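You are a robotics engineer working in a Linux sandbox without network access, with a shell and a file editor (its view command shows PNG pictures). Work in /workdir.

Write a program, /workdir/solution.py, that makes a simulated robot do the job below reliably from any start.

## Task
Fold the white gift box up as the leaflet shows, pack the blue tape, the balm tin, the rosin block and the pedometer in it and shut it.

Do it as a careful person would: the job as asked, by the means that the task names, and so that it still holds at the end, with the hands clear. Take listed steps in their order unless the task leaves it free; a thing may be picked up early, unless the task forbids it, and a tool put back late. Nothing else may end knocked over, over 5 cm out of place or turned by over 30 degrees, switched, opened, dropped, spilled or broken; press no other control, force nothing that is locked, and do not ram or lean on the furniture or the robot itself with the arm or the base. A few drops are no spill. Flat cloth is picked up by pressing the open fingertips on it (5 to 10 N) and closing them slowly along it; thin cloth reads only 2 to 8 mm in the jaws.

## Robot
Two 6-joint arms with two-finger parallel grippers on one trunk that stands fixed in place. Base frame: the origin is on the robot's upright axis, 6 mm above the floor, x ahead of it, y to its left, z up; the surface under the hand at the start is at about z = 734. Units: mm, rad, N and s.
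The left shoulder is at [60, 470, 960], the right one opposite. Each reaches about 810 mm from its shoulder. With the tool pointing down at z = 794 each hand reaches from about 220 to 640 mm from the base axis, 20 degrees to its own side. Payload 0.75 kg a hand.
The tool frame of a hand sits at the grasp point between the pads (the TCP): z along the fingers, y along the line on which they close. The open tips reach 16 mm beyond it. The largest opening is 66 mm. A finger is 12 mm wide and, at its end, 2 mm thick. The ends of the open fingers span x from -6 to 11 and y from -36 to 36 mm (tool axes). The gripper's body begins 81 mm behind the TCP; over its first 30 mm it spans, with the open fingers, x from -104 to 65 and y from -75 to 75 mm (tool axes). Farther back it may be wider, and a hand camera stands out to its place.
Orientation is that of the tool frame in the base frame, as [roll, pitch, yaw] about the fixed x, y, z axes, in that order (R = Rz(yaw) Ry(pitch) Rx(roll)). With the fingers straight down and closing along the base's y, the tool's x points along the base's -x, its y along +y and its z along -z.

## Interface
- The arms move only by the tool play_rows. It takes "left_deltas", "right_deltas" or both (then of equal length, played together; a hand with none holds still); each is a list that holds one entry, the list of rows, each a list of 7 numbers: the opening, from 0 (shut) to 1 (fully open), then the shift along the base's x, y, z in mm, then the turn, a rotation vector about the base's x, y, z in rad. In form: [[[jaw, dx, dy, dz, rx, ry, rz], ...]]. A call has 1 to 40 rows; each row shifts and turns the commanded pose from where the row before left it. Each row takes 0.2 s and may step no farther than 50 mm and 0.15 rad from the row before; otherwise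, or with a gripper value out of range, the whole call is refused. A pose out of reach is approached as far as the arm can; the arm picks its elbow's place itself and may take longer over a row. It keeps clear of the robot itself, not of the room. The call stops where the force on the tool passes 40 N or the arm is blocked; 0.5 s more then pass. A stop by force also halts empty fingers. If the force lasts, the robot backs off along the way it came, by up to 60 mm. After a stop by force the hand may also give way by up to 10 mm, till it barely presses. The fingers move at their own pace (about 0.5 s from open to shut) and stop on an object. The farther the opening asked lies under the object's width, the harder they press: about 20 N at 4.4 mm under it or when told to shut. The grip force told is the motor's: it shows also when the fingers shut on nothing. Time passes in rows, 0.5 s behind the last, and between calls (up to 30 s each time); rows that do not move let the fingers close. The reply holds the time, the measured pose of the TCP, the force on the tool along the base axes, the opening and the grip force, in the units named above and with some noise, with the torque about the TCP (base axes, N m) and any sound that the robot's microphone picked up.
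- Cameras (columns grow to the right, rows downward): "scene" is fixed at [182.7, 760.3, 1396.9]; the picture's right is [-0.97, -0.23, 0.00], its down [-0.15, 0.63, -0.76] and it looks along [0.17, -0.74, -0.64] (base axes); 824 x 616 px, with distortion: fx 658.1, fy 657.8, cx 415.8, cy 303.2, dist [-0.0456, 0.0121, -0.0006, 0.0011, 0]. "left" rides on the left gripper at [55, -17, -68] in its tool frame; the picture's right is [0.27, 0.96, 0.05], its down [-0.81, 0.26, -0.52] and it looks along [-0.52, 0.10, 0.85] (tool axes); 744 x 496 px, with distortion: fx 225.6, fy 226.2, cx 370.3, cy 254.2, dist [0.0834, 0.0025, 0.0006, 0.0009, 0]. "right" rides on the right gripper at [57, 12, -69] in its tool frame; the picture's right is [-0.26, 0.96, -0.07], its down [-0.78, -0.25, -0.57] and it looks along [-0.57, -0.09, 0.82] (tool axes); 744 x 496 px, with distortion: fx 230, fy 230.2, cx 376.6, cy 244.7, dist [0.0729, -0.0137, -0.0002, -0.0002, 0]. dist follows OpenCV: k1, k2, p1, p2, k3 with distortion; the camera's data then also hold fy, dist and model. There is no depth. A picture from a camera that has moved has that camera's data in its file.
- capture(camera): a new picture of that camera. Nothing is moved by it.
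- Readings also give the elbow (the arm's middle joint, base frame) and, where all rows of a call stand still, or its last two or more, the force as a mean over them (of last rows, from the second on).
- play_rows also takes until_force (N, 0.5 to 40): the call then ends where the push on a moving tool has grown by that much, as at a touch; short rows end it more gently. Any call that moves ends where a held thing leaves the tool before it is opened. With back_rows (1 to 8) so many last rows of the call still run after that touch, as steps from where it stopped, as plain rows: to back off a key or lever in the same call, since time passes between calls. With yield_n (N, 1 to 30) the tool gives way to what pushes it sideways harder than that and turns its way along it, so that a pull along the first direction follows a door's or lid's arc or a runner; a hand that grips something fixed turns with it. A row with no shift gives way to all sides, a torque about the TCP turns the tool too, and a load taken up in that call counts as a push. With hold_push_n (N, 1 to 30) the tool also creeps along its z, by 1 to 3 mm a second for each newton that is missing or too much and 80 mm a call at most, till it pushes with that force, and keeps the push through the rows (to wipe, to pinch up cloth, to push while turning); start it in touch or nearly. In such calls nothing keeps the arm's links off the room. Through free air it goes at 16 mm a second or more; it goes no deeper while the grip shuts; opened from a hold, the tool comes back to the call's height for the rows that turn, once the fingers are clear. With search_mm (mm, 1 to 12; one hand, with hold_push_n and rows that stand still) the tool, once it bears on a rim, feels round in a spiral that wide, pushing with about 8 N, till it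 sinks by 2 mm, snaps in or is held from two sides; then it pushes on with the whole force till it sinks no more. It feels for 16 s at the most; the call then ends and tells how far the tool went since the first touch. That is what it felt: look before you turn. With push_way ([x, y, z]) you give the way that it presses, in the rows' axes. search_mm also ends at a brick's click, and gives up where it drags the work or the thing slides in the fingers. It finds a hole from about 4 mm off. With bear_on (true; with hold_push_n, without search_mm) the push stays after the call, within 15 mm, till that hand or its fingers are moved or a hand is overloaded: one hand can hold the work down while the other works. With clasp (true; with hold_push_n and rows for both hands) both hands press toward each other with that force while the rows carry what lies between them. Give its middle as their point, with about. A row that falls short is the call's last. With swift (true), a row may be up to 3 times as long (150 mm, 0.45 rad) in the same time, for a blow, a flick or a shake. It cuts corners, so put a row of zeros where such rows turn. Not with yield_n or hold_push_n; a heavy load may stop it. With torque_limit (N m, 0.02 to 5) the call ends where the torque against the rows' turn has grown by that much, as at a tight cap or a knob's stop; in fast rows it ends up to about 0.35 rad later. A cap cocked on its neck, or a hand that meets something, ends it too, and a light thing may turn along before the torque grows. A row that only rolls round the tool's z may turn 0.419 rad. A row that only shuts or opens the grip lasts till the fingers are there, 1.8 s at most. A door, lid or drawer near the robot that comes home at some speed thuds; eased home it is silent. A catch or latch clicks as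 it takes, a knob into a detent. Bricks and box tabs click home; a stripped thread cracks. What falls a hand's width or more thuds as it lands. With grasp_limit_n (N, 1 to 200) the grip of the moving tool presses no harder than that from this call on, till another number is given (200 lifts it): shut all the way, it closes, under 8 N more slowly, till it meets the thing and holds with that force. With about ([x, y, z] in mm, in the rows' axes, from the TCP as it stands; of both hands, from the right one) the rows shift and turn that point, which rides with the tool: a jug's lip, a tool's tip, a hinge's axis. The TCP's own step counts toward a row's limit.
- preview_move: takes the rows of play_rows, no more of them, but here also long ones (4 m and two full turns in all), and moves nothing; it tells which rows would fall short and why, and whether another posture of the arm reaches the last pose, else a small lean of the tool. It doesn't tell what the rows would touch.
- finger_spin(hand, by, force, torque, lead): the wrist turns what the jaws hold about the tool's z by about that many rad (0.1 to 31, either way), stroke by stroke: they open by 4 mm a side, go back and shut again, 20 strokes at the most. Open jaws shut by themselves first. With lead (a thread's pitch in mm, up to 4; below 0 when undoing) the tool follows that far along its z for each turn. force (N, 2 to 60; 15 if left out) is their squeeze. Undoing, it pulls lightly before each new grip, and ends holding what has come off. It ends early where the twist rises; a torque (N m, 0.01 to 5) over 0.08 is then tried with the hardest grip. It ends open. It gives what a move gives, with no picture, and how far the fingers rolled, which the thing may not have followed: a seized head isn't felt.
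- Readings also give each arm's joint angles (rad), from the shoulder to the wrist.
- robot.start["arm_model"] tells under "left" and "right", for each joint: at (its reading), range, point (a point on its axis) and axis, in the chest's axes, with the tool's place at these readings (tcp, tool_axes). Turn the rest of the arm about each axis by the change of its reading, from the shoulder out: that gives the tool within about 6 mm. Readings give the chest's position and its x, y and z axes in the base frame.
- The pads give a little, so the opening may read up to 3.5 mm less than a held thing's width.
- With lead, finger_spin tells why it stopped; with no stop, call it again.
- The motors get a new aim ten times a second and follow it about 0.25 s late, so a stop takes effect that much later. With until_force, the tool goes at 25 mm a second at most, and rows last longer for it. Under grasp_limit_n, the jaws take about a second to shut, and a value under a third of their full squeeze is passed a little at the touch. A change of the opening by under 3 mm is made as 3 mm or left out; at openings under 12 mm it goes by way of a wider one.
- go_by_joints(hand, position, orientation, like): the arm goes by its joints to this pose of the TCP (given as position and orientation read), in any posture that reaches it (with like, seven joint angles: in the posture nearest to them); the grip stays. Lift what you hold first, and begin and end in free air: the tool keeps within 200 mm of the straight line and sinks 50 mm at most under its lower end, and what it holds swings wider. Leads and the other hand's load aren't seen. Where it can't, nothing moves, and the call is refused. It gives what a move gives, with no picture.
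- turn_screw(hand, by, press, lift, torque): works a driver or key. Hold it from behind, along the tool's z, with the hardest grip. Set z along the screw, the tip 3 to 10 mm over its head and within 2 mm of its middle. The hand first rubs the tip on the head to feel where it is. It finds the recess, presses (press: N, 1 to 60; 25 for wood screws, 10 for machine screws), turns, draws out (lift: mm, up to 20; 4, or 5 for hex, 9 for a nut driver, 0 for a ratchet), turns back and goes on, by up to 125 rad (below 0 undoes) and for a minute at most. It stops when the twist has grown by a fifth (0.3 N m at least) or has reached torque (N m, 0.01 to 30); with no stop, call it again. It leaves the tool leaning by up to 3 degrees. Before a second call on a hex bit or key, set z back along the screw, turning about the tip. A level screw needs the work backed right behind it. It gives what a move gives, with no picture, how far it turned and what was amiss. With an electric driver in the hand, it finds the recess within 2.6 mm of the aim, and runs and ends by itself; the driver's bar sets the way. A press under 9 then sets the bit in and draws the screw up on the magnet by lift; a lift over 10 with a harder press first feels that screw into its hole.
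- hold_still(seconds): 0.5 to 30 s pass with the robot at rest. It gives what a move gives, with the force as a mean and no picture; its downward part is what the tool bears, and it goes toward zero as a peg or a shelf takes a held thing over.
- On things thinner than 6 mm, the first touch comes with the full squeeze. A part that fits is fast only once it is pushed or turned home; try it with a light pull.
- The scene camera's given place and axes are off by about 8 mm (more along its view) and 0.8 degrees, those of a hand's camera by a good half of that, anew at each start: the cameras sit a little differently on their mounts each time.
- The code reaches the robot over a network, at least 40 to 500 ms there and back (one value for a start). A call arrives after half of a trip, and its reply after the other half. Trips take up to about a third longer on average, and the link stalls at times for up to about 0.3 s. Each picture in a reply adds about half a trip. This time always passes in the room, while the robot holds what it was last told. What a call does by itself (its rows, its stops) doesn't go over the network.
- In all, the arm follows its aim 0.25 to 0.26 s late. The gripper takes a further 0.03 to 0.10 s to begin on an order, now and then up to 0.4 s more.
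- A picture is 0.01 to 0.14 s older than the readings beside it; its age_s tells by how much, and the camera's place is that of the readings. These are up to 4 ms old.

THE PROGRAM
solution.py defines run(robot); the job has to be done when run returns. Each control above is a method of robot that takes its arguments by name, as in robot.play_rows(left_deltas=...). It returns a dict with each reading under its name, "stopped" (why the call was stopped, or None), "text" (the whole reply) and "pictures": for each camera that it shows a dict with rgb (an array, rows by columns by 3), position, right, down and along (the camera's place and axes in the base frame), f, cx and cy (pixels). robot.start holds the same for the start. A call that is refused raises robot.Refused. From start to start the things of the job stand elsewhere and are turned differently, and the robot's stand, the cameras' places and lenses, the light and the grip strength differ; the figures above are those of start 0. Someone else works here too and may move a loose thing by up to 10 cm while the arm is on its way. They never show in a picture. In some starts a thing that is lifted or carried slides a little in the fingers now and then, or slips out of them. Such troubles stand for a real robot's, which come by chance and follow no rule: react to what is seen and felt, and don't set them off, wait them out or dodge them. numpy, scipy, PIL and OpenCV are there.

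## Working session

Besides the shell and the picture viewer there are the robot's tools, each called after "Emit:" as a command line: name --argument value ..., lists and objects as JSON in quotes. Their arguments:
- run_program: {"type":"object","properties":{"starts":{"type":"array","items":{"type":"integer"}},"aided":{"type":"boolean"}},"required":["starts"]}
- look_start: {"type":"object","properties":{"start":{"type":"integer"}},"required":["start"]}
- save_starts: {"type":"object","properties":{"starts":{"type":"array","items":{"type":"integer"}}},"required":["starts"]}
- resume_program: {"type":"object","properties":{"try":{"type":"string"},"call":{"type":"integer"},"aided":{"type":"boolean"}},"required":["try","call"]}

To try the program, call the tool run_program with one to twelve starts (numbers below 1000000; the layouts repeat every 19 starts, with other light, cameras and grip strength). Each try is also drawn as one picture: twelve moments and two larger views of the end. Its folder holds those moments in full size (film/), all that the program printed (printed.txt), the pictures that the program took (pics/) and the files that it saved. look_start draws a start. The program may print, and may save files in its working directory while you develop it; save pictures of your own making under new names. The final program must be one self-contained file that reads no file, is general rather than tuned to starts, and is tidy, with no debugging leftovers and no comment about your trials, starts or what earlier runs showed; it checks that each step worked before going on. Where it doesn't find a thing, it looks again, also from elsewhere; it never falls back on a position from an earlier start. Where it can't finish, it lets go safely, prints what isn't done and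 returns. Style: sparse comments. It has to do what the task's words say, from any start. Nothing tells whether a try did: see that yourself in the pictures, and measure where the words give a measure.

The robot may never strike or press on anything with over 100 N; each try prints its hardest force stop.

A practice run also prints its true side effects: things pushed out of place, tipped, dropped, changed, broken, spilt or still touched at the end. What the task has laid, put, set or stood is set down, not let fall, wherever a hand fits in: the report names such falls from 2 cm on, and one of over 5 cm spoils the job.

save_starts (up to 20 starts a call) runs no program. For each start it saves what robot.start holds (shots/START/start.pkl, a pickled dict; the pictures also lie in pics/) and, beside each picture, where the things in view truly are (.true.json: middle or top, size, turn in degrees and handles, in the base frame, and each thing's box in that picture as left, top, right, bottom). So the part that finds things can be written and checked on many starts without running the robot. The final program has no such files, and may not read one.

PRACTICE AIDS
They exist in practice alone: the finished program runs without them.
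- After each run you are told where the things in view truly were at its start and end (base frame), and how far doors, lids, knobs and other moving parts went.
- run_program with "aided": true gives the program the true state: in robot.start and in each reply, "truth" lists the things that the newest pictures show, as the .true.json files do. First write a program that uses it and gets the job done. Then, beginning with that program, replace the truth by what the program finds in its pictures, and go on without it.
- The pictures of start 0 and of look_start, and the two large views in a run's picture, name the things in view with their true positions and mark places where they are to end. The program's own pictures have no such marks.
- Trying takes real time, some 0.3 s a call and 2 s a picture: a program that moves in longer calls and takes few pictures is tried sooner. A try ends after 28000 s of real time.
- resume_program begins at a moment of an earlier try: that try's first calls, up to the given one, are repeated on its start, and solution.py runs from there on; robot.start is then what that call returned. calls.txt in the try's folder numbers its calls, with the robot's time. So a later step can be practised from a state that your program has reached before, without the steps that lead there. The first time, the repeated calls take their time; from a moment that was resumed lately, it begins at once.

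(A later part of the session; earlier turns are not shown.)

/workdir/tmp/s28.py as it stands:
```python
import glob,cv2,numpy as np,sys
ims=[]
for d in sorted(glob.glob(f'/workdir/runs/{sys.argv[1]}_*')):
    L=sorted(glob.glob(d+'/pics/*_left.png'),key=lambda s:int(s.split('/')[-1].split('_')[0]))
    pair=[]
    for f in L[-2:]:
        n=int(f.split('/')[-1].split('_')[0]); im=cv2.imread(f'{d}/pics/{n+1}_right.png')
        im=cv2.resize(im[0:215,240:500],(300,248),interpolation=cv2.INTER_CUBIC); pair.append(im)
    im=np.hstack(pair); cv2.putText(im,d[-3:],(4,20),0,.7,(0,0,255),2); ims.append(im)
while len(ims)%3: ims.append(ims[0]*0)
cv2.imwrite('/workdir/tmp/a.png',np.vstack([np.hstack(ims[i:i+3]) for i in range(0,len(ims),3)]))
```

View /workdir/tmp/a.png

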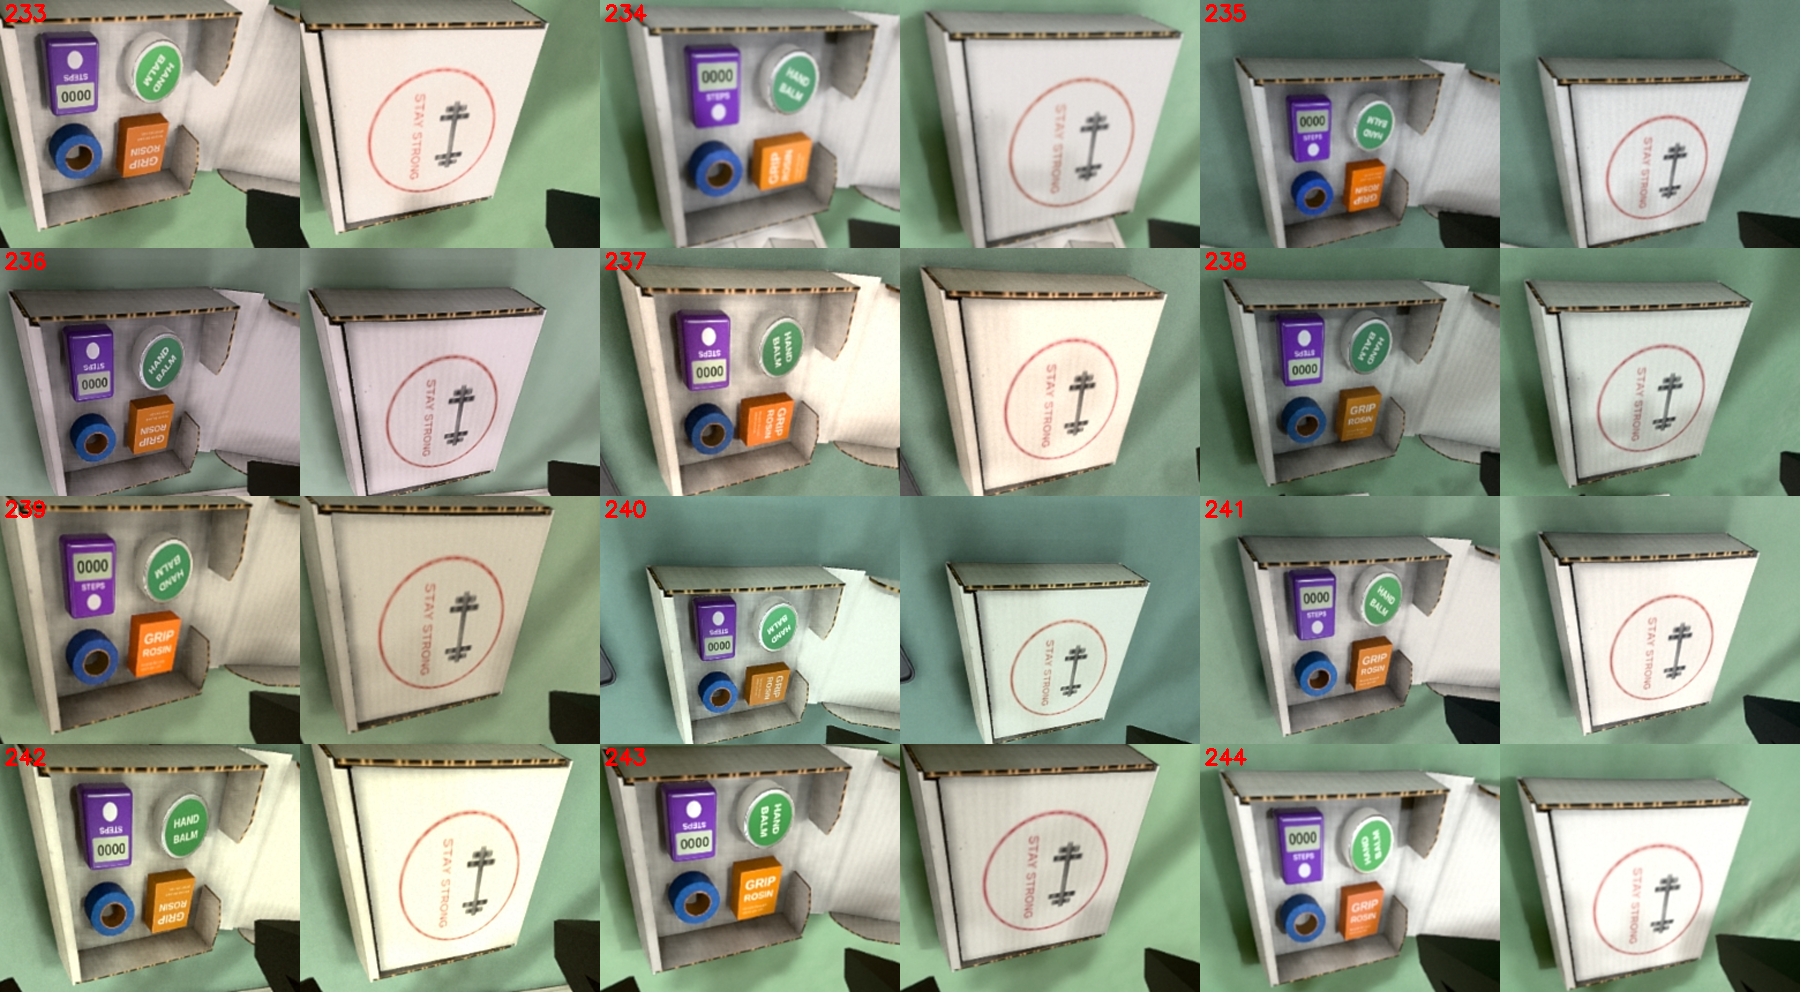

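```bash
cd /workdir && ls runs/102_start233 runs/102_start233/film; cat tmp/s30.py
```

```text
runs/102_start233:
calls.txt
film
film.png
pics
printed.txt
solution.py

runs/102_start233/film:
00_0s.png
01_59s.png
02_103s.png
03_168s.png
04_313s.png
05_437s.png
06_693s.png
07_913s.png
08_1148s.png
09_1418s.png
10_1664s.png
11_2036s.png
import sys,re
for run in sys.argv[1:]:
    C=[l.split() for l in open(f'/workdir/runs/{run}/calls.txt')]; t=0; s=''; out=[]; start=1
    for i,c in enumerate(C):
        d=float(c[1])-t; t=float(c[1]); k=c[3]
        s+={'capture':'C','go_by_joints':'.','play_rows':'p' if d<6 else 'P'}.get(k) or f'<{d:.0f}>'
        if s.endswith('CC'): out.append(f'{start}:'+s); s=''; start=i+2
    print(run); print('\n'.join(re.sub(r'([pP]\.?){2,4}CC$','',o) for o in out[1:]))
```

Emit:
run_program --starts '[245,246,247,248,249,250,251]'

```text
start 245: the program ran to its end; ended at 1870 s after 673 calls; force stops 0; side effects: none; picture: runs/103_start245/film.png
truly, at the start (base frame, mm): white gift box middle [425.0, 159.0, 737.0], turned 5.0 degrees; blue tape middle [558.0, -292.0, 749.0], turned 94.0 degrees; white gift box inside top [425.0, 161.0, 738.0], turned 5.0 degrees; balm tin middle [476.0, -267.0, 749.0], turned -91.0 degrees; rosin block middle [479.0, -189.0, 749.0], turned -147.0 degrees; pedometer middle [555.0, -200.0, 748.0], turned -94.0 degrees; white gift box left side middle [320.0, 150.0, 737.0], turned to 0.0 degrees (shut 90.0, open 0.0); gift goods tray middle [511.0, -230.0, 740.0], turned -4.0 degrees; white gift box left front ear middle [329.0, 38.0, 737.0], turned to -0.0 degrees (shut 90.0, open 0.0); white gift box front wall middle [434.0, 48.0, 737.0], turned to -0.0 degrees (shut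 90.0, open 0.0); white gift box left back ear middle [311.0, 260.0, 737.0], turned to 0.0 degrees (shut 90.0, open 0.0); white gift box wall top middle [437.0, 21.0, 737.0], turned to -0.0 degrees (shut 90.0, open 0.0); white gift box back wall middle [416.0, 269.0, 737.0], turned to -0.0 degrees (shut 90.0, open 0.0); white gift box inner wall middle [439.0, -6.0, 737.0], turned to 0.0 degrees (shut 90.0, open 0.0); white gift box right side middle [531.0, 167.0, 737.0], turned to 0.0 degrees (shut 90.0, open 0.0); white gift box right front ear middle [540.0, 55.0, 737.0], turned to -0.0 degrees (shut 90.0, open 0.0)
truly, at the end (base frame, mm): white gift box inside top [414.0, 53.0, 738.0], turned 12.0 degrees; white gift box back wall middle [396.0, 137.0, 761.0], turned to 88.1 degrees (shut 90.0, open 0.0); white gift box right back ear middle [450.0, 145.0, 761.0], turned to 89.4 degrees (shut 90.0, open 0.0); gift goods tray middle [511.0, -230.0, 740.0], turned -4.0 degrees; white gift box lid middle [413.0, 58.0, 782.0], turned to 94.3 degrees (shut 90.0, open 0.0); white gift box left lid wing middle [338.0, 39.0, 763.0], turned to 88.5 degrees (shut 90.0, open 0.0); white gift box left side middle [334.0, 34.0, 761.0], turned to 89.6 degrees (shut 90.0, open 0.0); white gift box wall top middle [432.0, -30.0, 786.0], turned to 79.7 degrees (shut 90.0, open 0.0); white gift box right lid wing middle [489.0, 72.0, 763.0], turned to 88.6 degrees (shut 90.0, open 0.0); white gift box right side middle [494.0, 69.0, 761.0], turned to 89.6 degrees (shut 90.0, open 0.0); white gift box front wall middle [433.0, -33.0, 761.0], turned to 89.5 degrees (shut 90.0, open 0.0); white gift box inner wall middle [431.0, -26.0, 762.0], turned to 99.3 degrees (shut 90.0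, open 0.0); white gift box right front ear middle [483.0, -19.0, 761.0], turned to 89.6 degrees (shut 90.0, open 0.0)
truly, parts that move: white gift box left side turns from 90 (shut) to 0 (open) degrees: 0 at the start, 0 to 147.8 on the way, 89.6 at the end; white gift box left front ear turns from 90 (shut) to 0 (open) degrees: -0 at the start, -33.1 to 146.1 on the way, 89.6 at the end; white gift box front wall turns from 90 (shut) to 0 (open) degrees: -0 at the start, -0 to 90.5 on the way, 89.5 at the end; white gift box left back ear turns from 90 (shut) to 0 (open) degrees: 0 at the start, -33 to 148.8 on the way, 89.5 at the end; white gift box wall top turns from 90 (shut) to 0 (open) degrees: -0 at the start, -0 to 97.5 on the way, 79.7 at the end; white gift box back wall turns from 90 (shut) to 0 (open) degrees: -0 at the start, -2 to 90.5 on the way, 88.1 at the end; white gift box inner wall turns from 90 (shut) to 0 (open) degrees: 0 at the start, 0 to 110.3 on the way, 99.3 at the end; white gift box right side turns from 90 (shut) to 0 (open) degrees: 0 at the start, 0 to 145.8 on the way, 89.6 at the end

start 246: the program ran to its end; ended at 1895 s after 712 calls; force stops 0; side effects: none; picture: runs/103_start246/film.png
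truly, at the start (base frame, mm): white gift box middle [476.0, 126.0, 734.0], turned -3.0 degrees; blue tape middle [496.0, -283.0, 747.0], turned -49.0 degrees; white gift box inside top [476.0, 128.0, 736.0], turned -3.0 degrees; balm tin middle [439.0, -265.0, 747.0], turned -167.0 degrees; rosin block middle [499.0, -139.0, 747.0], turned -109.0 degrees; pedometer middle [578.0, -207.0, 746.0], turned -117.0 degrees; gift goods tray middle [509.0, -223.0, 738.0], turned -27.0 degrees; white gift box inner wall middle [467.0, -39.0, 734.0], turned to 0.0 degrees (shut 90.0, open 0.0); white gift box left side middle [370.0, 132.0, 734.0], turned to 0.0 degrees (shut 90.0, open 0.0); white gift box left front ear middle [364.0, 20.0, 734.0], turned to -0.0 degrees (shut 90.0, open 0.0); white gift box wall top middle [468.0, -12.0, 734.0], turned to -0.0 degrees (shut 90.0, open 0.0); white gift box left back ear middle [376.0, 242.0, 734.0], turned to 0.0 degrees (shut 90.0, open 0.0); white gift box front wall middle [470.0, 16.0, 734.0], turned to -0.0 degrees (shut 90.0, open 0.0); white gift box back wall middle [482.0, 237.0, 734.0], turned to -0.0 degrees (shut 90.0, open 0.0); white gift box right front ear middle [575.0, 8.0, 734.0], turned to -0.0 degrees (shut 90.0, open 0.0); white gift box right side middle [581.0, 121.0, 734.0], turned to 0.0 degrees (shut 90.0, open 0.0)
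truly, at the end (base frame, mm): white gift box inside top [408.0, 24.0, 736.0], turned 14.0 degrees; white gift box back wall middle [387.0, 108.0, 758.0], turned to 87.5 degrees (shut 90.0, open 0.0); white gift box right back ear middle [441.0, 117.0, 758.0], turned to 89.4 degrees (shut 90.0, open 0.0); gift goods tray middle [509.0, -223.0, 738.0], turned -27.0 degrees; white gift box wall top middle [429.0, -58.0, 783.0], turned to 79.4 degrees (shut 90.0, open 0.0); white gift box front wall middle [430.0, -61.0, 758.0], turned to 89.5 degrees (shut 90.0, open 0.0); white gift box inner wall middle [429.0, -54.0, 760.0], turned to 99.6 degrees (shut 90.0, open 0.0); white gift box lid middle [407.0, 30.0, 779.0], turned to 94.8 degrees (shut 90.0, open 0.0); white gift box lid flap middle [427.0, -50.0, 756.0], turned to 84.9 degrees (shut 90.0, open 0.0); white gift box right front ear middle [480.0, -45.0, 758.0], turned to 89.6 degrees (shut 90.0, open 0.0); white gift box left lid wing middle [332.0, 8.0, 760.0], turned to 88.7 degrees (shut 90.0, open 0.0); white gift box right lid wing middle [483.0, 47.0, 760.0], turned to 88.1 degrees (shut 90.0, open 0.0); white gift box left side middle [330.0, 2.0, 758.0], turned to 90.2 degrees (shut 90.0, open 0.0); white gift box right side middle [488.0, 43.0, 758.0], turned to 89.6 degrees (shut 90.0, open 0.0)
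truly, parts that move: white gift box inner wall turns from 90 (shut) to 0 (open) degrees: 0 at the start, 0 to 111.6 on the way, 99.6 at the end; white gift box left side turns from 90 (shut) to 0 (open) degrees: 0 at the start, 0 to 147.9 on the way, 90.2 at the end; white gift box left front ear turns from 90 (shut) to 0 (open) degrees: -0 at the start, -33.2 to 145.9 on the way, 89.6 at the end; white gift box wall top turns from 90 (shut) to 0 (open) degrees: -0 at the start, -0.1 to 97 on the way, 79.4 at the end; white gift box left back ear turns from 90 (shut) to 0 (open) degrees: 0 at the start, -33.2 to 147.6 on the way, 89.4 at the end; white gift box front wall turns from 90 (shut) to 0 (open) degrees: -0 at the start, -0 to 90.5 on the way, 89.5 at the end; white gift box back wall turns from 90 (shut) to 0 (open) degrees: -0 at the start, -2 to 90.5 on the way, 87.5 at the end; white gift box right front ear turns from 90 (shut) to 0 (open) degrees: -0 at the start, -26.8 to 146.4 on the way, 89.6 at the end

start 247: the program ran to its end; ended at 1947 s after 735 calls; force stops 0; side effects: none; picture: runs/103_start247/film.png
truly, at the start (base frame, mm): white gift box middle [390.0, 57.0, 735.0], turned -14.0 degrees; blue tape middle [272.0, -260.0, 747.0], turned 16.0 degrees; white gift box inside top [391.0, 58.0, 736.0], turned -14.0 degrees; balm tin middle [288.0, -204.0, 747.0], turned -5.0 degrees; rosin block middle [359.0, -218.0, 747.0], turned 115.0 degrees; pedometer middle [374.0, -292.0, 746.0], turned 23.0 degrees; gift goods tray middle [313.0, -247.0, 738.0], turned -92.0 degrees; white gift box left side middle [288.0, 81.0, 735.0], turned to 0.0 degrees (shut 90.0, open 0.0); white gift box left front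 ear middle [261.0, -28.0, 735.0], turned to -0.0 degrees (shut 90.0, open 0.0); white gift box front wall middle [364.0, -51.0, 735.0], turned to -0.0 degrees (shut 90.0, open 0.0); white gift box wall top middle [358.0, -78.0, 735.0], turned to -0.0 degrees (shut 90.0, open 0.0); white gift box inner wall middle [352.0, -104.0, 735.0], turned to 0.0 degrees (shut 90.0, open 0.0); white gift box left back ear middle [314.0, 188.0, 735.0], turned to 0.0 degrees (shut 90.0, open 0.0); white gift box back wall middle [416.0, 164.0, 735.0], turned to -0.0 degrees (shut 90.0, open 0.0); white gift box right side middle [493.0, 32.0, 735.0], turned to 0.0 degrees (shut 90.0, open 0.0); white gift box right front ear middle [467.0, -77.0, 735.0], turned to -0.0 degrees (shut 90.0, open 0.0)
truly, at the end (base frame, mm): white gift box inside top [404.0, 27.0, 736.0], turned 14.0 degrees; gift goods tray middle [312.0, -247.0, 738.0], turned -92.0 degrees; white gift box back wall middle [383.0, 110.0, 759.0], turned to 87.5 degrees (shut 90.0, open 0.0); white gift box right back ear middle [437.0, 120.0, 759.0], turned to 89.4 degrees (shut 90.0, open 0.0); white gift box wall top middle [424.0, -56.0, 783.0], turned to 80.0 degrees (shut 90.0, open 0.0); white gift box front wall middle [425.0, -59.0, 759.0], turned to 89.5 degrees (shut 90.0, open 0.0); white gift box inner wall middle [423.0, -52.0, 760.0], turned to 99.1 degrees (shut 90.0, open 0.0); white gift box lid middle [402.0, 32.0, 779.0], turned to 94.8 degrees (shut 90.0, open 0.0); white gift box lid flap middle [422.0, -48.0, 757.0], turned to 84.9 degrees (shut 90.0, open 0.0); white gift box right front ear middle [475.0, -43.0, 759.0], turned to 89.6 degrees (shut 90.0, open 0.0); white gift box left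 lid wing middle [328.0, 11.0, 761.0], turned to 88.4 degrees (shut 90.0, open 0.0); white gift box right lid wing middle [478.0, 49.0, 761.0], turned to 88.1 degrees (shut 90.0, open 0.0); white gift box left side middle [325.0, 6.0, 759.0], turned to 89.6 degrees (shut 90.0, open 0.0); white gift box right side middle [483.0, 45.0, 759.0], turned to 89.6 degrees (shut 90.0, open 0.0)
truly, parts that move: white gift box left side turns from 90 (shut) to 0 (open) degrees: 0 at the start, 0 to 150.1 on the way, 89.6 at the end; white gift box left front ear turns from 90 (shut) to 0 (open) degrees: -0 at the start, -42.7 to 145 on the way, 89.6 at the end; white gift box front wall turns from 90 (shut) to 0 (open) degrees: -0 at the start, -0 to 90.5 on the way, 89.5 at the end; white gift box wall top turns from 90 (shut) to 0 (open) degrees: -0 at the start, -0.1 to 97.1 on the way, 80 at the end; white gift box inner wall turns from 90 (shut) to 0 (open) degrees: 0 at the start, 0 to 110.9 on the way, 99.1 at the end; white gift box left back ear turns from 90 (shut) to 0 (open) degrees: 0 at the start, -42.7 to 147.2 on the way, 89.4 at the end; white gift box back wall turns from 90 (shut) to 0 (open) degrees: -0 at the start, -2 to 90.5 on the way, 87.5 at the end; white gift box right side turns from 90 (shut) to 0 (open) degrees: 0 at the start, 0 to 145.3 on the way, 89.6 at the end

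start 248: the program ran to its end; ended at 1867 s after 683 calls; force stops 0; side effects: none; picture: runs/103_start248/film.png
truly, at the start (base frame, mm): white gift box middle [350.0, 127.0, 735.0], turned -18.0 degrees; blue tape middle [276.0, -252.0, 747.0], turned 101.0 degrees; white gift box inside top [350.0, 129.0, 736.0], turned -18.0 degrees; balm tin middle [327.0, -346.0, 747.0], turned 119.0 degrees; rosin block middle [229.0, -326.0, 747.0], turned 129.0 degrees; pedometer middle [250.0, -395.0, 746.0], turned 13.0 degrees; gift goods tray middle [273.0, -331.0, 738.0], turned 131.0 degrees; white gift box front wall middle [316.0, 22.0, 735.0], turned to -0.0 degrees (shut 90.0, open 0.0); white gift box wall top middle [307.0, -4.0, 735.0], turned to -0.0 degrees (shut 90.0, open 0.0); white gift box inner wall middle [299.0, -30.0, 735.0], turned to 0.0 degrees (shut 90.0, open 0.0); white gift box left front ear middle [215.0, 53.0, 735.0], turned to -0.0 degrees (shut 90.0, open 0.0); white gift box right front ear middle [415.0, -12.0, 735.0], turned to -0.0 degrees (shut 90.0, open 0.0); white gift box left side middle [249.0, 160.0, 735.0], turned to 0.0 degrees (shut 90.0, open 0.0); white gift box right side middle [450.0, 95.0, 735.0], turned to 0.0 degrees (shut 90.0, open 0.0); white gift box back wall middle [384.0, 233.0, 735.0], turned to -0.0 degrees (shut 90.0, open 0.0); white gift box left back ear middle [283.0, 265.0, 735.0], turned to 0.0 degrees (shut 90.0, open 0.0)
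truly, at the end (base frame, mm): white gift box inside top [402.0, 46.0, 736.0], turned 14.0 degrees; gift goods tray middle [273.0, -331.0, 738.0], turned 131.0 degrees; white gift box back wall middle [381.0, 129.0, 759.0], turned to 87.7 degrees (shut 90.0, open 0.0); white gift box right back ear middle [435.0, 138.0, 759.0], turned to 89.4 degrees (shut 90.0, open 0.0); white gift box lid middle [400.0, 51.0, 779.0], turned to 94.6 degrees (shut 90.0, open 0.0); white gift box wall top middle [422.0, -37.0, 783.0], turned to 78.8 degrees (shut 90.0, open 0.0); white gift box left lid wing middle [326.0, 30.0, 761.0], turned to 88.9 degrees (shut 90.0, open 0.0); white gift box front wall middle [423.0, -40.0, 759.0], turned to 89.5 degrees (shut 90.0, open 0.0); white gift box right lid wing middle [476.0, 67.0, 761.0], turned to 88.0 degrees (shut 90.0, open 0.0); white gift box left side middle [323.0, 25.0, 759.0], turned to 89.6 degrees (shut 90.0, open 0.0); white gift box inner wall middle [421.0, -33.0, 760.0], turned to 100.2 degrees (shut 90.0, open 0.0); white gift box right side middle [481.0, 64.0, 759.0], turned to 89.6 degrees (shut 90.0, open 0.0); white gift box right front ear middle [473.0, -24.0, 759.0], turned to 89.6 degrees (shut 90.0, open 0.0)
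truly, parts that move: white gift box front wall turns from 90 (shut) to 0 (open) degrees: -0 at the start, -0 to 90.5 on the way, 89.5 at the end; white gift box wall top turns from 90 (shut) to 0 (open) degrees: -0 at the start, -0.1 to 97.4 on the way, 78.8 at the end; white gift box inner wall turns from 90 (shut) to 0 (open) degrees: 0 at the start, 0 to 111.7 on the way, 100.2 at the end; white gift box left front ear turns from 90 (shut) to 0 (open) degrees: -0 at the start, -36 to 146.9 on the way, 89.6 at the end; white gift box right front ear turns from 90 (shut) to 0 (open) degrees: -0 at the start, -18.5 to 146.1 on the way, 89.6 at the end; white gift box left side turns from 90 (shut) to 0 (open) degrees: 0 at the start, 0 to 148.5 on the way, 89.6 at the end; white gift box right side turns from 90 (shut) to 0 (open) degrees: 0 at the start, 0 to 142.7 on the way, 89.6 at the end; white gift box back wall turns from 90 (shut) to 0 (open) degrees: -0 at the start, -2 to 90.5 on the way, 87.7 at the end

start 249: the program ran to its end; ended at 1966 s after 715 calls; force stops 0; side effects: none; picture: runs/103_start249/film.png
truly, at the start (base frame, mm): white gift box middle [428.0, 101.0, 750.0], turned -5.0 degrees; blue tape middle [452.0, -277.0, 762.0], turned -48.0 degrees; white gift box inside top [428.0, 103.0, 751.0], turned -5.0 degrees; balm tin middle [427.0, -180.0, 762.0], turned -120.0 degrees; rosin block middle [375.0, -264.0, 762.0], turned 20.0 degrees; pedometer middle [502.0, -205.0, 761.0], turned 110.0 degrees; white gift box left front ear middle [314.0, -2.0, 750.0], turned to -0.0 degrees (shut 90.0, open 0.0); white gift box left side middle [323.0, 110.0, 750.0], turned to 0.0 degrees (shut 90.0, open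 0.0); gift goods tray middle [439.0, -228.0, 753.0], turned -24.0 degrees; white gift box front wall middle [419.0, -9.0, 750.0], turned to -0.0 degrees (shut 90.0, open 0.0); white gift box wall top middle [417.0, -37.0, 750.0], turned to -0.0 degrees (shut 90.0, open 0.0); white gift box inner wall middle [414.0, -64.0, 750.0], turned to 0.0 degrees (shut 90.0, open 0.0); white gift box left back ear middle [332.0, 219.0, 750.0], turned to 0.0 degrees (shut 90.0, open 0.0); white gift box back wall middle [437.0, 212.0, 750.0], turned to -0.0 degrees (shut 90.0, open 0.0); white gift box right front ear middle [524.0, -20.0, 750.0], turned to -0.0 degrees (shut 90.0, open 0.0); white gift box right side middle [533.0, 93.0, 750.0], turned to 0.0 degrees (shut 90.0, open 0.0)
truly, at the end (base frame, mm): white gift box inside top [427.0, 42.0, 751.0], turned 17.0 degrees; gift goods tray middle [439.0, -228.0, 753.0], turned -24.0 degrees; white gift box back wall middle [402.0, 124.0, 774.0], turned to 88.0 degrees (shut 90.0, open 0.0); white gift box right back ear middle [455.0, 136.0, 774.0], turned to 89.4 degrees (shut 90.0, open 0.0); white gift box lid middle [425.0, 47.0, 795.0], turned to 94.3 degrees (shut 90.0, open 0.0); white gift box wall top middle [452.0, -40.0, 799.0], turned to 79.0 degrees (shut 90.0, open 0.0); white gift box left lid wing middle [352.0, 22.0, 776.0], turned to 88.3 degrees (shut 90.0, open 0.0); white gift box front wall middle [453.0, -43.0, 774.0], turned to 89.5 degrees (shut 90.0, open 0.0); white gift box inner wall middle [451.0, -36.0, 776.0], turned to 100.0 degrees (shut 90.0, open 0.0); white gift box left side middle [349.0, 16.0, 774.0], turned to 89.6 degrees (shut 90.0, open 0.0); white gift box right lid wing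 middle [500.0, 67.0, 776.0], turned to 88.5 degrees (shut 90.0, open 0.0); white gift box right side middle [505.0, 64.0, 774.0], turned to 89.6 degrees (shut 90.0, open 0.0); white gift box right front ear middle [502.0, -24.0, 774.0], turned to 89.6 degrees (shut 90.0, open 0.0); gift box leaflet middle [694.0, 227.0, 881.0], turned -96.0 degrees
truly, parts that move: white gift box left front ear turns from 90 (shut) to 0 (open) degrees: -0 at the start, -28 to 144.7 on the way, 89.6 at the end; white gift box left side turns from 90 (shut) to 0 (open) degrees: 0 at the start, 0 to 146.7 on the way, 89.6 at the end; white gift box front wall turns from 90 (shut) to 0 (open) degrees: -0 at the start, -0 to 90.5 on the way, 89.5 at the end; white gift box wall top turns from 90 (shut) to 0 (open) degrees: -0 at the start, -0.1 to 97.4 on the way, 79 at the end; white gift box inner wall turns from 90 (shut) to 0 (open) degrees: 0 at the start, 0 to 109.6 on the way, 100 at the end; white gift box left back ear turns from 90 (shut) to 0 (open) degrees: 0 at the start, -27.9 to 146.9 on the way, 89.4 at the end; white gift box back wall turns from 90 (shut) to 0 (open) degrees: -0 at the start, -2.1 to 90.5 on the way, 88 at the end; white gift box right front ear turns from 90 (shut) to 0 (open) degrees: -0 at the start, -19.8 to 145 on the way, 89.6 at the end

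start 250: the program ran to its end; ended at 1877 s after 691 calls; force stops 0; side effects: none; picture: runs/103_start250/film.png
truly, at the start (base frame, mm): white gift box middle [457.0, 99.0, 751.0], turned 6.0 degrees; blue tape middle [340.0, -245.0, 764.0], turned -157.0 degrees; white gift box inside top [456.0, 101.0, 753.0], turned 6.0 degrees; balm tin middle [411.0, -301.0, 764.0], turned 75.0 degrees; rosin block middle [397.0, -165.0, 764.0], turned -104.0 degrees; pedometer middle [458.0, -224.0, 763.0], turned 87.0 degrees; white gift box left side middle [351.0, 89.0, 751.0], turned to 0.0 degrees (shut 90.0, open 0.0); white gift box left front ear middle [363.0, -23.0, 751.0], turned to -0.0 degrees (shut 90.0, open 0.0); gift goods tray middle [405.0, -239.0, 755.0], turned -23.0 degrees; white gift box left back ear middle [340.0, 198.0, 751.0], turned to 0.0 degrees (shut 90.0, open 0.0); white gift box front wall middle [468.0, -11.0, 751.0], turned to -0.0 degrees (shut 90.0, open 0.0); white gift box wall top middle [471.0, -38.0, 751.0], turned to -0.0 degrees (shut 90.0, open 0.0); white gift box inner wall middle [473.0, -65.0, 751.0], turned to 0.0 degrees (shut 90.0, open 0.0); white gift box back wall middle [445.0, 210.0, 751.0], turned to -0.0 degrees (shut 90.0, open 0.0); white gift box left lid wing middle [339.0, 308.0, 751.0], turned to 0.0 degrees (shut 90.0, open 0.0); white gift box right side middle [562.0, 110.0, 751.0], turned to 0.0 degrees (shut 90.0, open 0.0)
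truly, at the end (base frame, mm): white gift box inside top [384.0, 17.0, 753.0], turned 17.0 degrees; gift goods tray middle [405.0, -239.0, 755.0], turned -23.0 degrees; white gift box back wall middle [359.0, 99.0, 775.0], turned to 87.7 degrees (shut 90.0, open 0.0); white gift box right back ear middle [412.0, 111.0, 775.0], turned to 89.4 degrees (shut 90.0, open 0.0); white gift box wall top middle [409.0, -65.0, 800.0], turned to 79.0 degrees (shut 90.0, open 0.0); white gift box front wall middle [410.0, -68.0, 775.0], turned to 89.5 degrees (shut 90.0, open 0.0); white gift box inner wall middle [407.0, -61.0, 777.0], turned to 100.0 degrees (shut 90.0, open 0.0); white gift box lid middle [382.0, 22.0, 796.0], turned to 94.6 degrees (shut 90.0, open 0.0); white gift box right front ear middle [459.0, -49.0, 775.0], turned to 89.6 degrees (shut 90.0, open 0.0); white gift box right lid wing middle [457.0, 42.0, 777.0], turned to 87.9 degrees (shut 90.0, open 0.0); white gift box left side middle [306.0, -9.0, 775.0], turned to 90.3 degrees (shut 90.0, open 0.0); white gift box right side middle [462.0, 39.0, 775.0], turned to 89.6 degrees (shut 90.0, open 0.0); white gift box left lid wing middle [309.0, -3.0, 777.0], turned to 89.5 degrees (shut 90.0, open 0.0)
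truly, parts that move: white gift box left side turns from 90 (shut) to 0 (open) degrees: 0 at the start, 0 to 146.6 on the way, 90.3 at the end; white gift box left front ear turns from 90 (shut) to 0 (open) degrees: -0 at the start, -27.9 to 145.7 on the way, 89.6 at the end; white gift box left back ear turns from 90 (shut) to 0 (open) degrees: 0 at the start, -27.9 to 146 on the way, 89.5 at the end; white gift box front wall turns from 90 (shut) to 0 (open) degrees: -0 at the start, -0 to 90.5 on the way, 89.5 at the end; white gift box wall top turns from 90 (shut) to 0 (open) degrees: -0 at the start, -0.1 to 97.3 on the way, 79 at the end; white gift box inner wall turns from 90 (shut) to 0 (open) degrees: 0 at the start, 0 to 112.2 on the way, 100 at the end; white gift box back wall turns from 90 (shut) to 0 (open) degrees: -0 at the start, -2.1 to 90.5 on the way, 87.7 at the end; white gift box left lid wing turns from 90 (shut) to 0 (open) degrees: 0 at the start, -0.2 to 151.7 on the way, 89.5 at the end

start 251: the program ran to its end; ended at 1914 s after 685 calls; force stops 0; side effects: none; picture: runs/103_start251/film.png
truly, at the start (base frame, mm): white gift box middle [361.0, 107.0, 740.0], turned 7.0 degrees; blue tape middle [298.0, -297.0, 753.0], turned 178.0 degrees; white gift box inside top [361.0, 109.0, 742.0], turned 7.0 degrees; balm tin middle [317.0, -191.0, 753.0], turned -71.0 degrees; rosin block middle [387.0, -213.0, 753.0], turned -107.0 degrees; pedometer middle [402.0, -285.0, 752.0], turned -56.0 degrees; white gift box left side middle [256.0, 94.0, 740.0], turned to 0.0 degrees (shut 90.0, open 0.0); white gift box left front ear middle [270.0, -18.0, 740.0], turned to -0.0 degrees (shut 90.0, open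 0.0); white gift box front wall middle [375.0, -3.0, 740.0], turned to -0.0 degrees (shut 90.0, open 0.0); gift goods tray middle [357.0, -249.0, 744.0], turned -97.0 degrees; white gift box wall top middle [378.0, -30.0, 740.0], turned to -0.0 degrees (shut 90.0, open 0.0); white gift box inner wall middle [382.0, -57.0, 740.0], turned to 0.0 degrees (shut 90.0, open 0.0); white gift box left back ear middle [242.0, 203.0, 740.0], turned to 0.0 degrees (shut 90.0, open 0.0); white gift box back wall middle [347.0, 217.0, 740.0], turned to -0.0 degrees (shut 90.0, open 0.0); white gift box right side middle [466.0, 120.0, 740.0], turned to 0.0 degrees (shut 90.0, open 0.0); white gift box right front ear middle [480.0, 9.0, 740.0], turned to -0.0 degrees (shut 90.0, open 0.0)
truly, at the end (base frame, mm): white gift box inside top [400.0, 21.0, 742.0], turned 12.0 degrees; gift goods tray middle [357.0, -249.0, 744.0], turned -97.0 degrees; white gift box back wall middle [383.0, 105.0, 764.0], turned to 87.6 degrees (shut 90.0, open 0.0); white gift box right back ear middle [437.0, 112.0, 764.0], turned to 89.4 degrees (shut 90.0, open 0.0); white gift box wall top middle [417.0, -63.0, 789.0], turned to 78.8 degrees (shut 90.0, open 0.0); white gift box front wall middle [418.0, -66.0, 764.0], turned to 89.5 degrees (shut 90.0, open 0.0); white gift box lid middle [399.0, 26.0, 785.0], turned to 94.7 degrees (shut 90.0, open 0.0); white gift box inner wall middle [416.0, -59.0, 766.0], turned to 100.2 degrees (shut 90.0, open 0.0); white gift box left lid wing middle [323.0, 8.0, 766.0], turned to 88.2 degrees (shut 90.0, open 0.0); white gift box right front ear middle [469.0, -52.0, 764.0], turned to 89.6 degrees (shut 90.0, open 0.0); white gift box right lid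 wing middle [475.0, 39.0, 766.0], turned to 88.7 degrees (shut 90.0, open 0.0); white gift box left side middle [320.0, 2.0, 764.0], turned to 89.6 degrees (shut 90.0, open 0.0); white gift box right side middle [480.0, 35.0, 764.0], turned to 89.6 degrees (shut 90.0, open 0.0); gift box leaflet middle [671.0, 163.0, 871.0], turned -107.0 degrees
truly, parts that move: white gift box left side turns from 90 (shut) to 0 (open) degrees: 0 at the start, 0 to 153.5 on the way, 89.6 at the end; white gift box left front ear turns from 90 (shut) to 0 (open) degrees: -0 at the start, -54.9 to 147.6 on the way, 89.6 at the end; white gift box front wall turns from 90 (shut) to 0 (open) degrees: -0 at the start, -0 to 90.5 on the way, 89.5 at the end; white gift box wall top turns from 90 (shut) to 0 (open) degrees: -0 at the start, -0 to 97.8 on the way, 78.8 at the end; white gift box inner wall turns from 90 (shut) to 0 (open) degrees: 0 at the start, 0 to 111.7 on the way, 100.2 at the end; white gift box left back ear turns from 90 (shut) to 0 (open) degrees: 0 at the start, -54.8 to 148.3 on the way, 89.4 at the end; white gift box back wall turns from 90 (shut) to 0 (open) degrees: -0 at the start, -2 to 90.5 on the way, 87.6 at the end; white gift box right side turns from 90 (shut) to 0 (open) degrees: 0 at the start, 0 to 145.6 on the way, 89.6 at the end
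```

```bash
cd /workdir && for f in runs/103_*/printed.txt; do echo "$f: $(wc -c < $f)"; done; python3 tmp/s28.py 103; md5sum solution.py runs/103_start245/solution.py; grep -n "truth\|open(\|imwrite\|pickle\|np.load\|np.save" solution.py; grep -n "#" solution.py | head -80; grep -n "print(" solution.py; sed -n 1,30p solution.py
```

```text
runs/103_start245/printed.txt: 0
runs/103_start246/printed.txt: 0
runs/103_start247/printed.txt: 0
runs/103_start248/printed.txt: 0
runs/103_start249/printed.txt: 0
runs/103_start250/printed.txt: 0
runs/103_start251/printed.txt: 0
97c84479de2aa7b0043bbfcb74332b1a  solution.py
97c84479de2aa7b0043bbfcb74332b1a  runs/103_start245/solution.py
24:# ---------------------------------------------------------------- geometry
104:# ---------------------------------------------------------------- arms
136:        # How each joint lags its aim: by a dead band, by sag under weight, and by a drifting rest.
369:# ---------------------------------------------------------------- pictures
492:# ---------------------------------------------------------------- the box
494:# Box frame: origin in the middle of the floor panel, y toward the lid. Outlines are given for x > 0.
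504:# Panel: its parent, a point on its crease, the way it lies from there, and its outline.
606:# ---------------------------------------------------------------- calibration
681:# ---------------------------------------------------------------- the table
780:# ---------------------------------------------------------------- the goods
845:# ---------------------------------------------------------------- tracking the box
857:# The score needed to believe an unexpected angle. Wings and flap are often seen against the cluttered room.
972:# ---------------------------------------------------------------- planning
974:# Balls (x, y, z, radius) that cover a hand and one finger, measured from the fingertips.
1150:# ---------------------------------------------------------------- looking
1358:# ---------------------------------------------------------------- folding
1742:# ---------------------------------------------------------------- the job
1744:# A fold is done once its panel stands at the least angle and its tabs have clicked.
1745:# After tells what angles the stroke usually leaves.
2042:        print(f"Stopped: {trouble}. Not done: {', '.join(todo.values())}.")
"""Fold a flat mailer box, pack four goods in it and shut it, with two soft arms."""
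import re
from collections import namedtuple
from contextlib import contextmanager, suppress
from functools import partial
from itertools import groupby, product

import cv2
import numpy as np
from scipy import ndimage
from scipy.spatial import cKDTree
from scipy.spatial.distance import cdist
from scipy.spatial.transform import Rotation

X, Y, Z = np.eye(3)
HANDS = ("left", "right")
rad, deg = np.radians, np.degrees


class Failed(Exception):
    """A step could not be done."""


# ---------------------------------------------------------------- geometry

def vec(*v):
    return np.array(v, float)


def norm(v):
```

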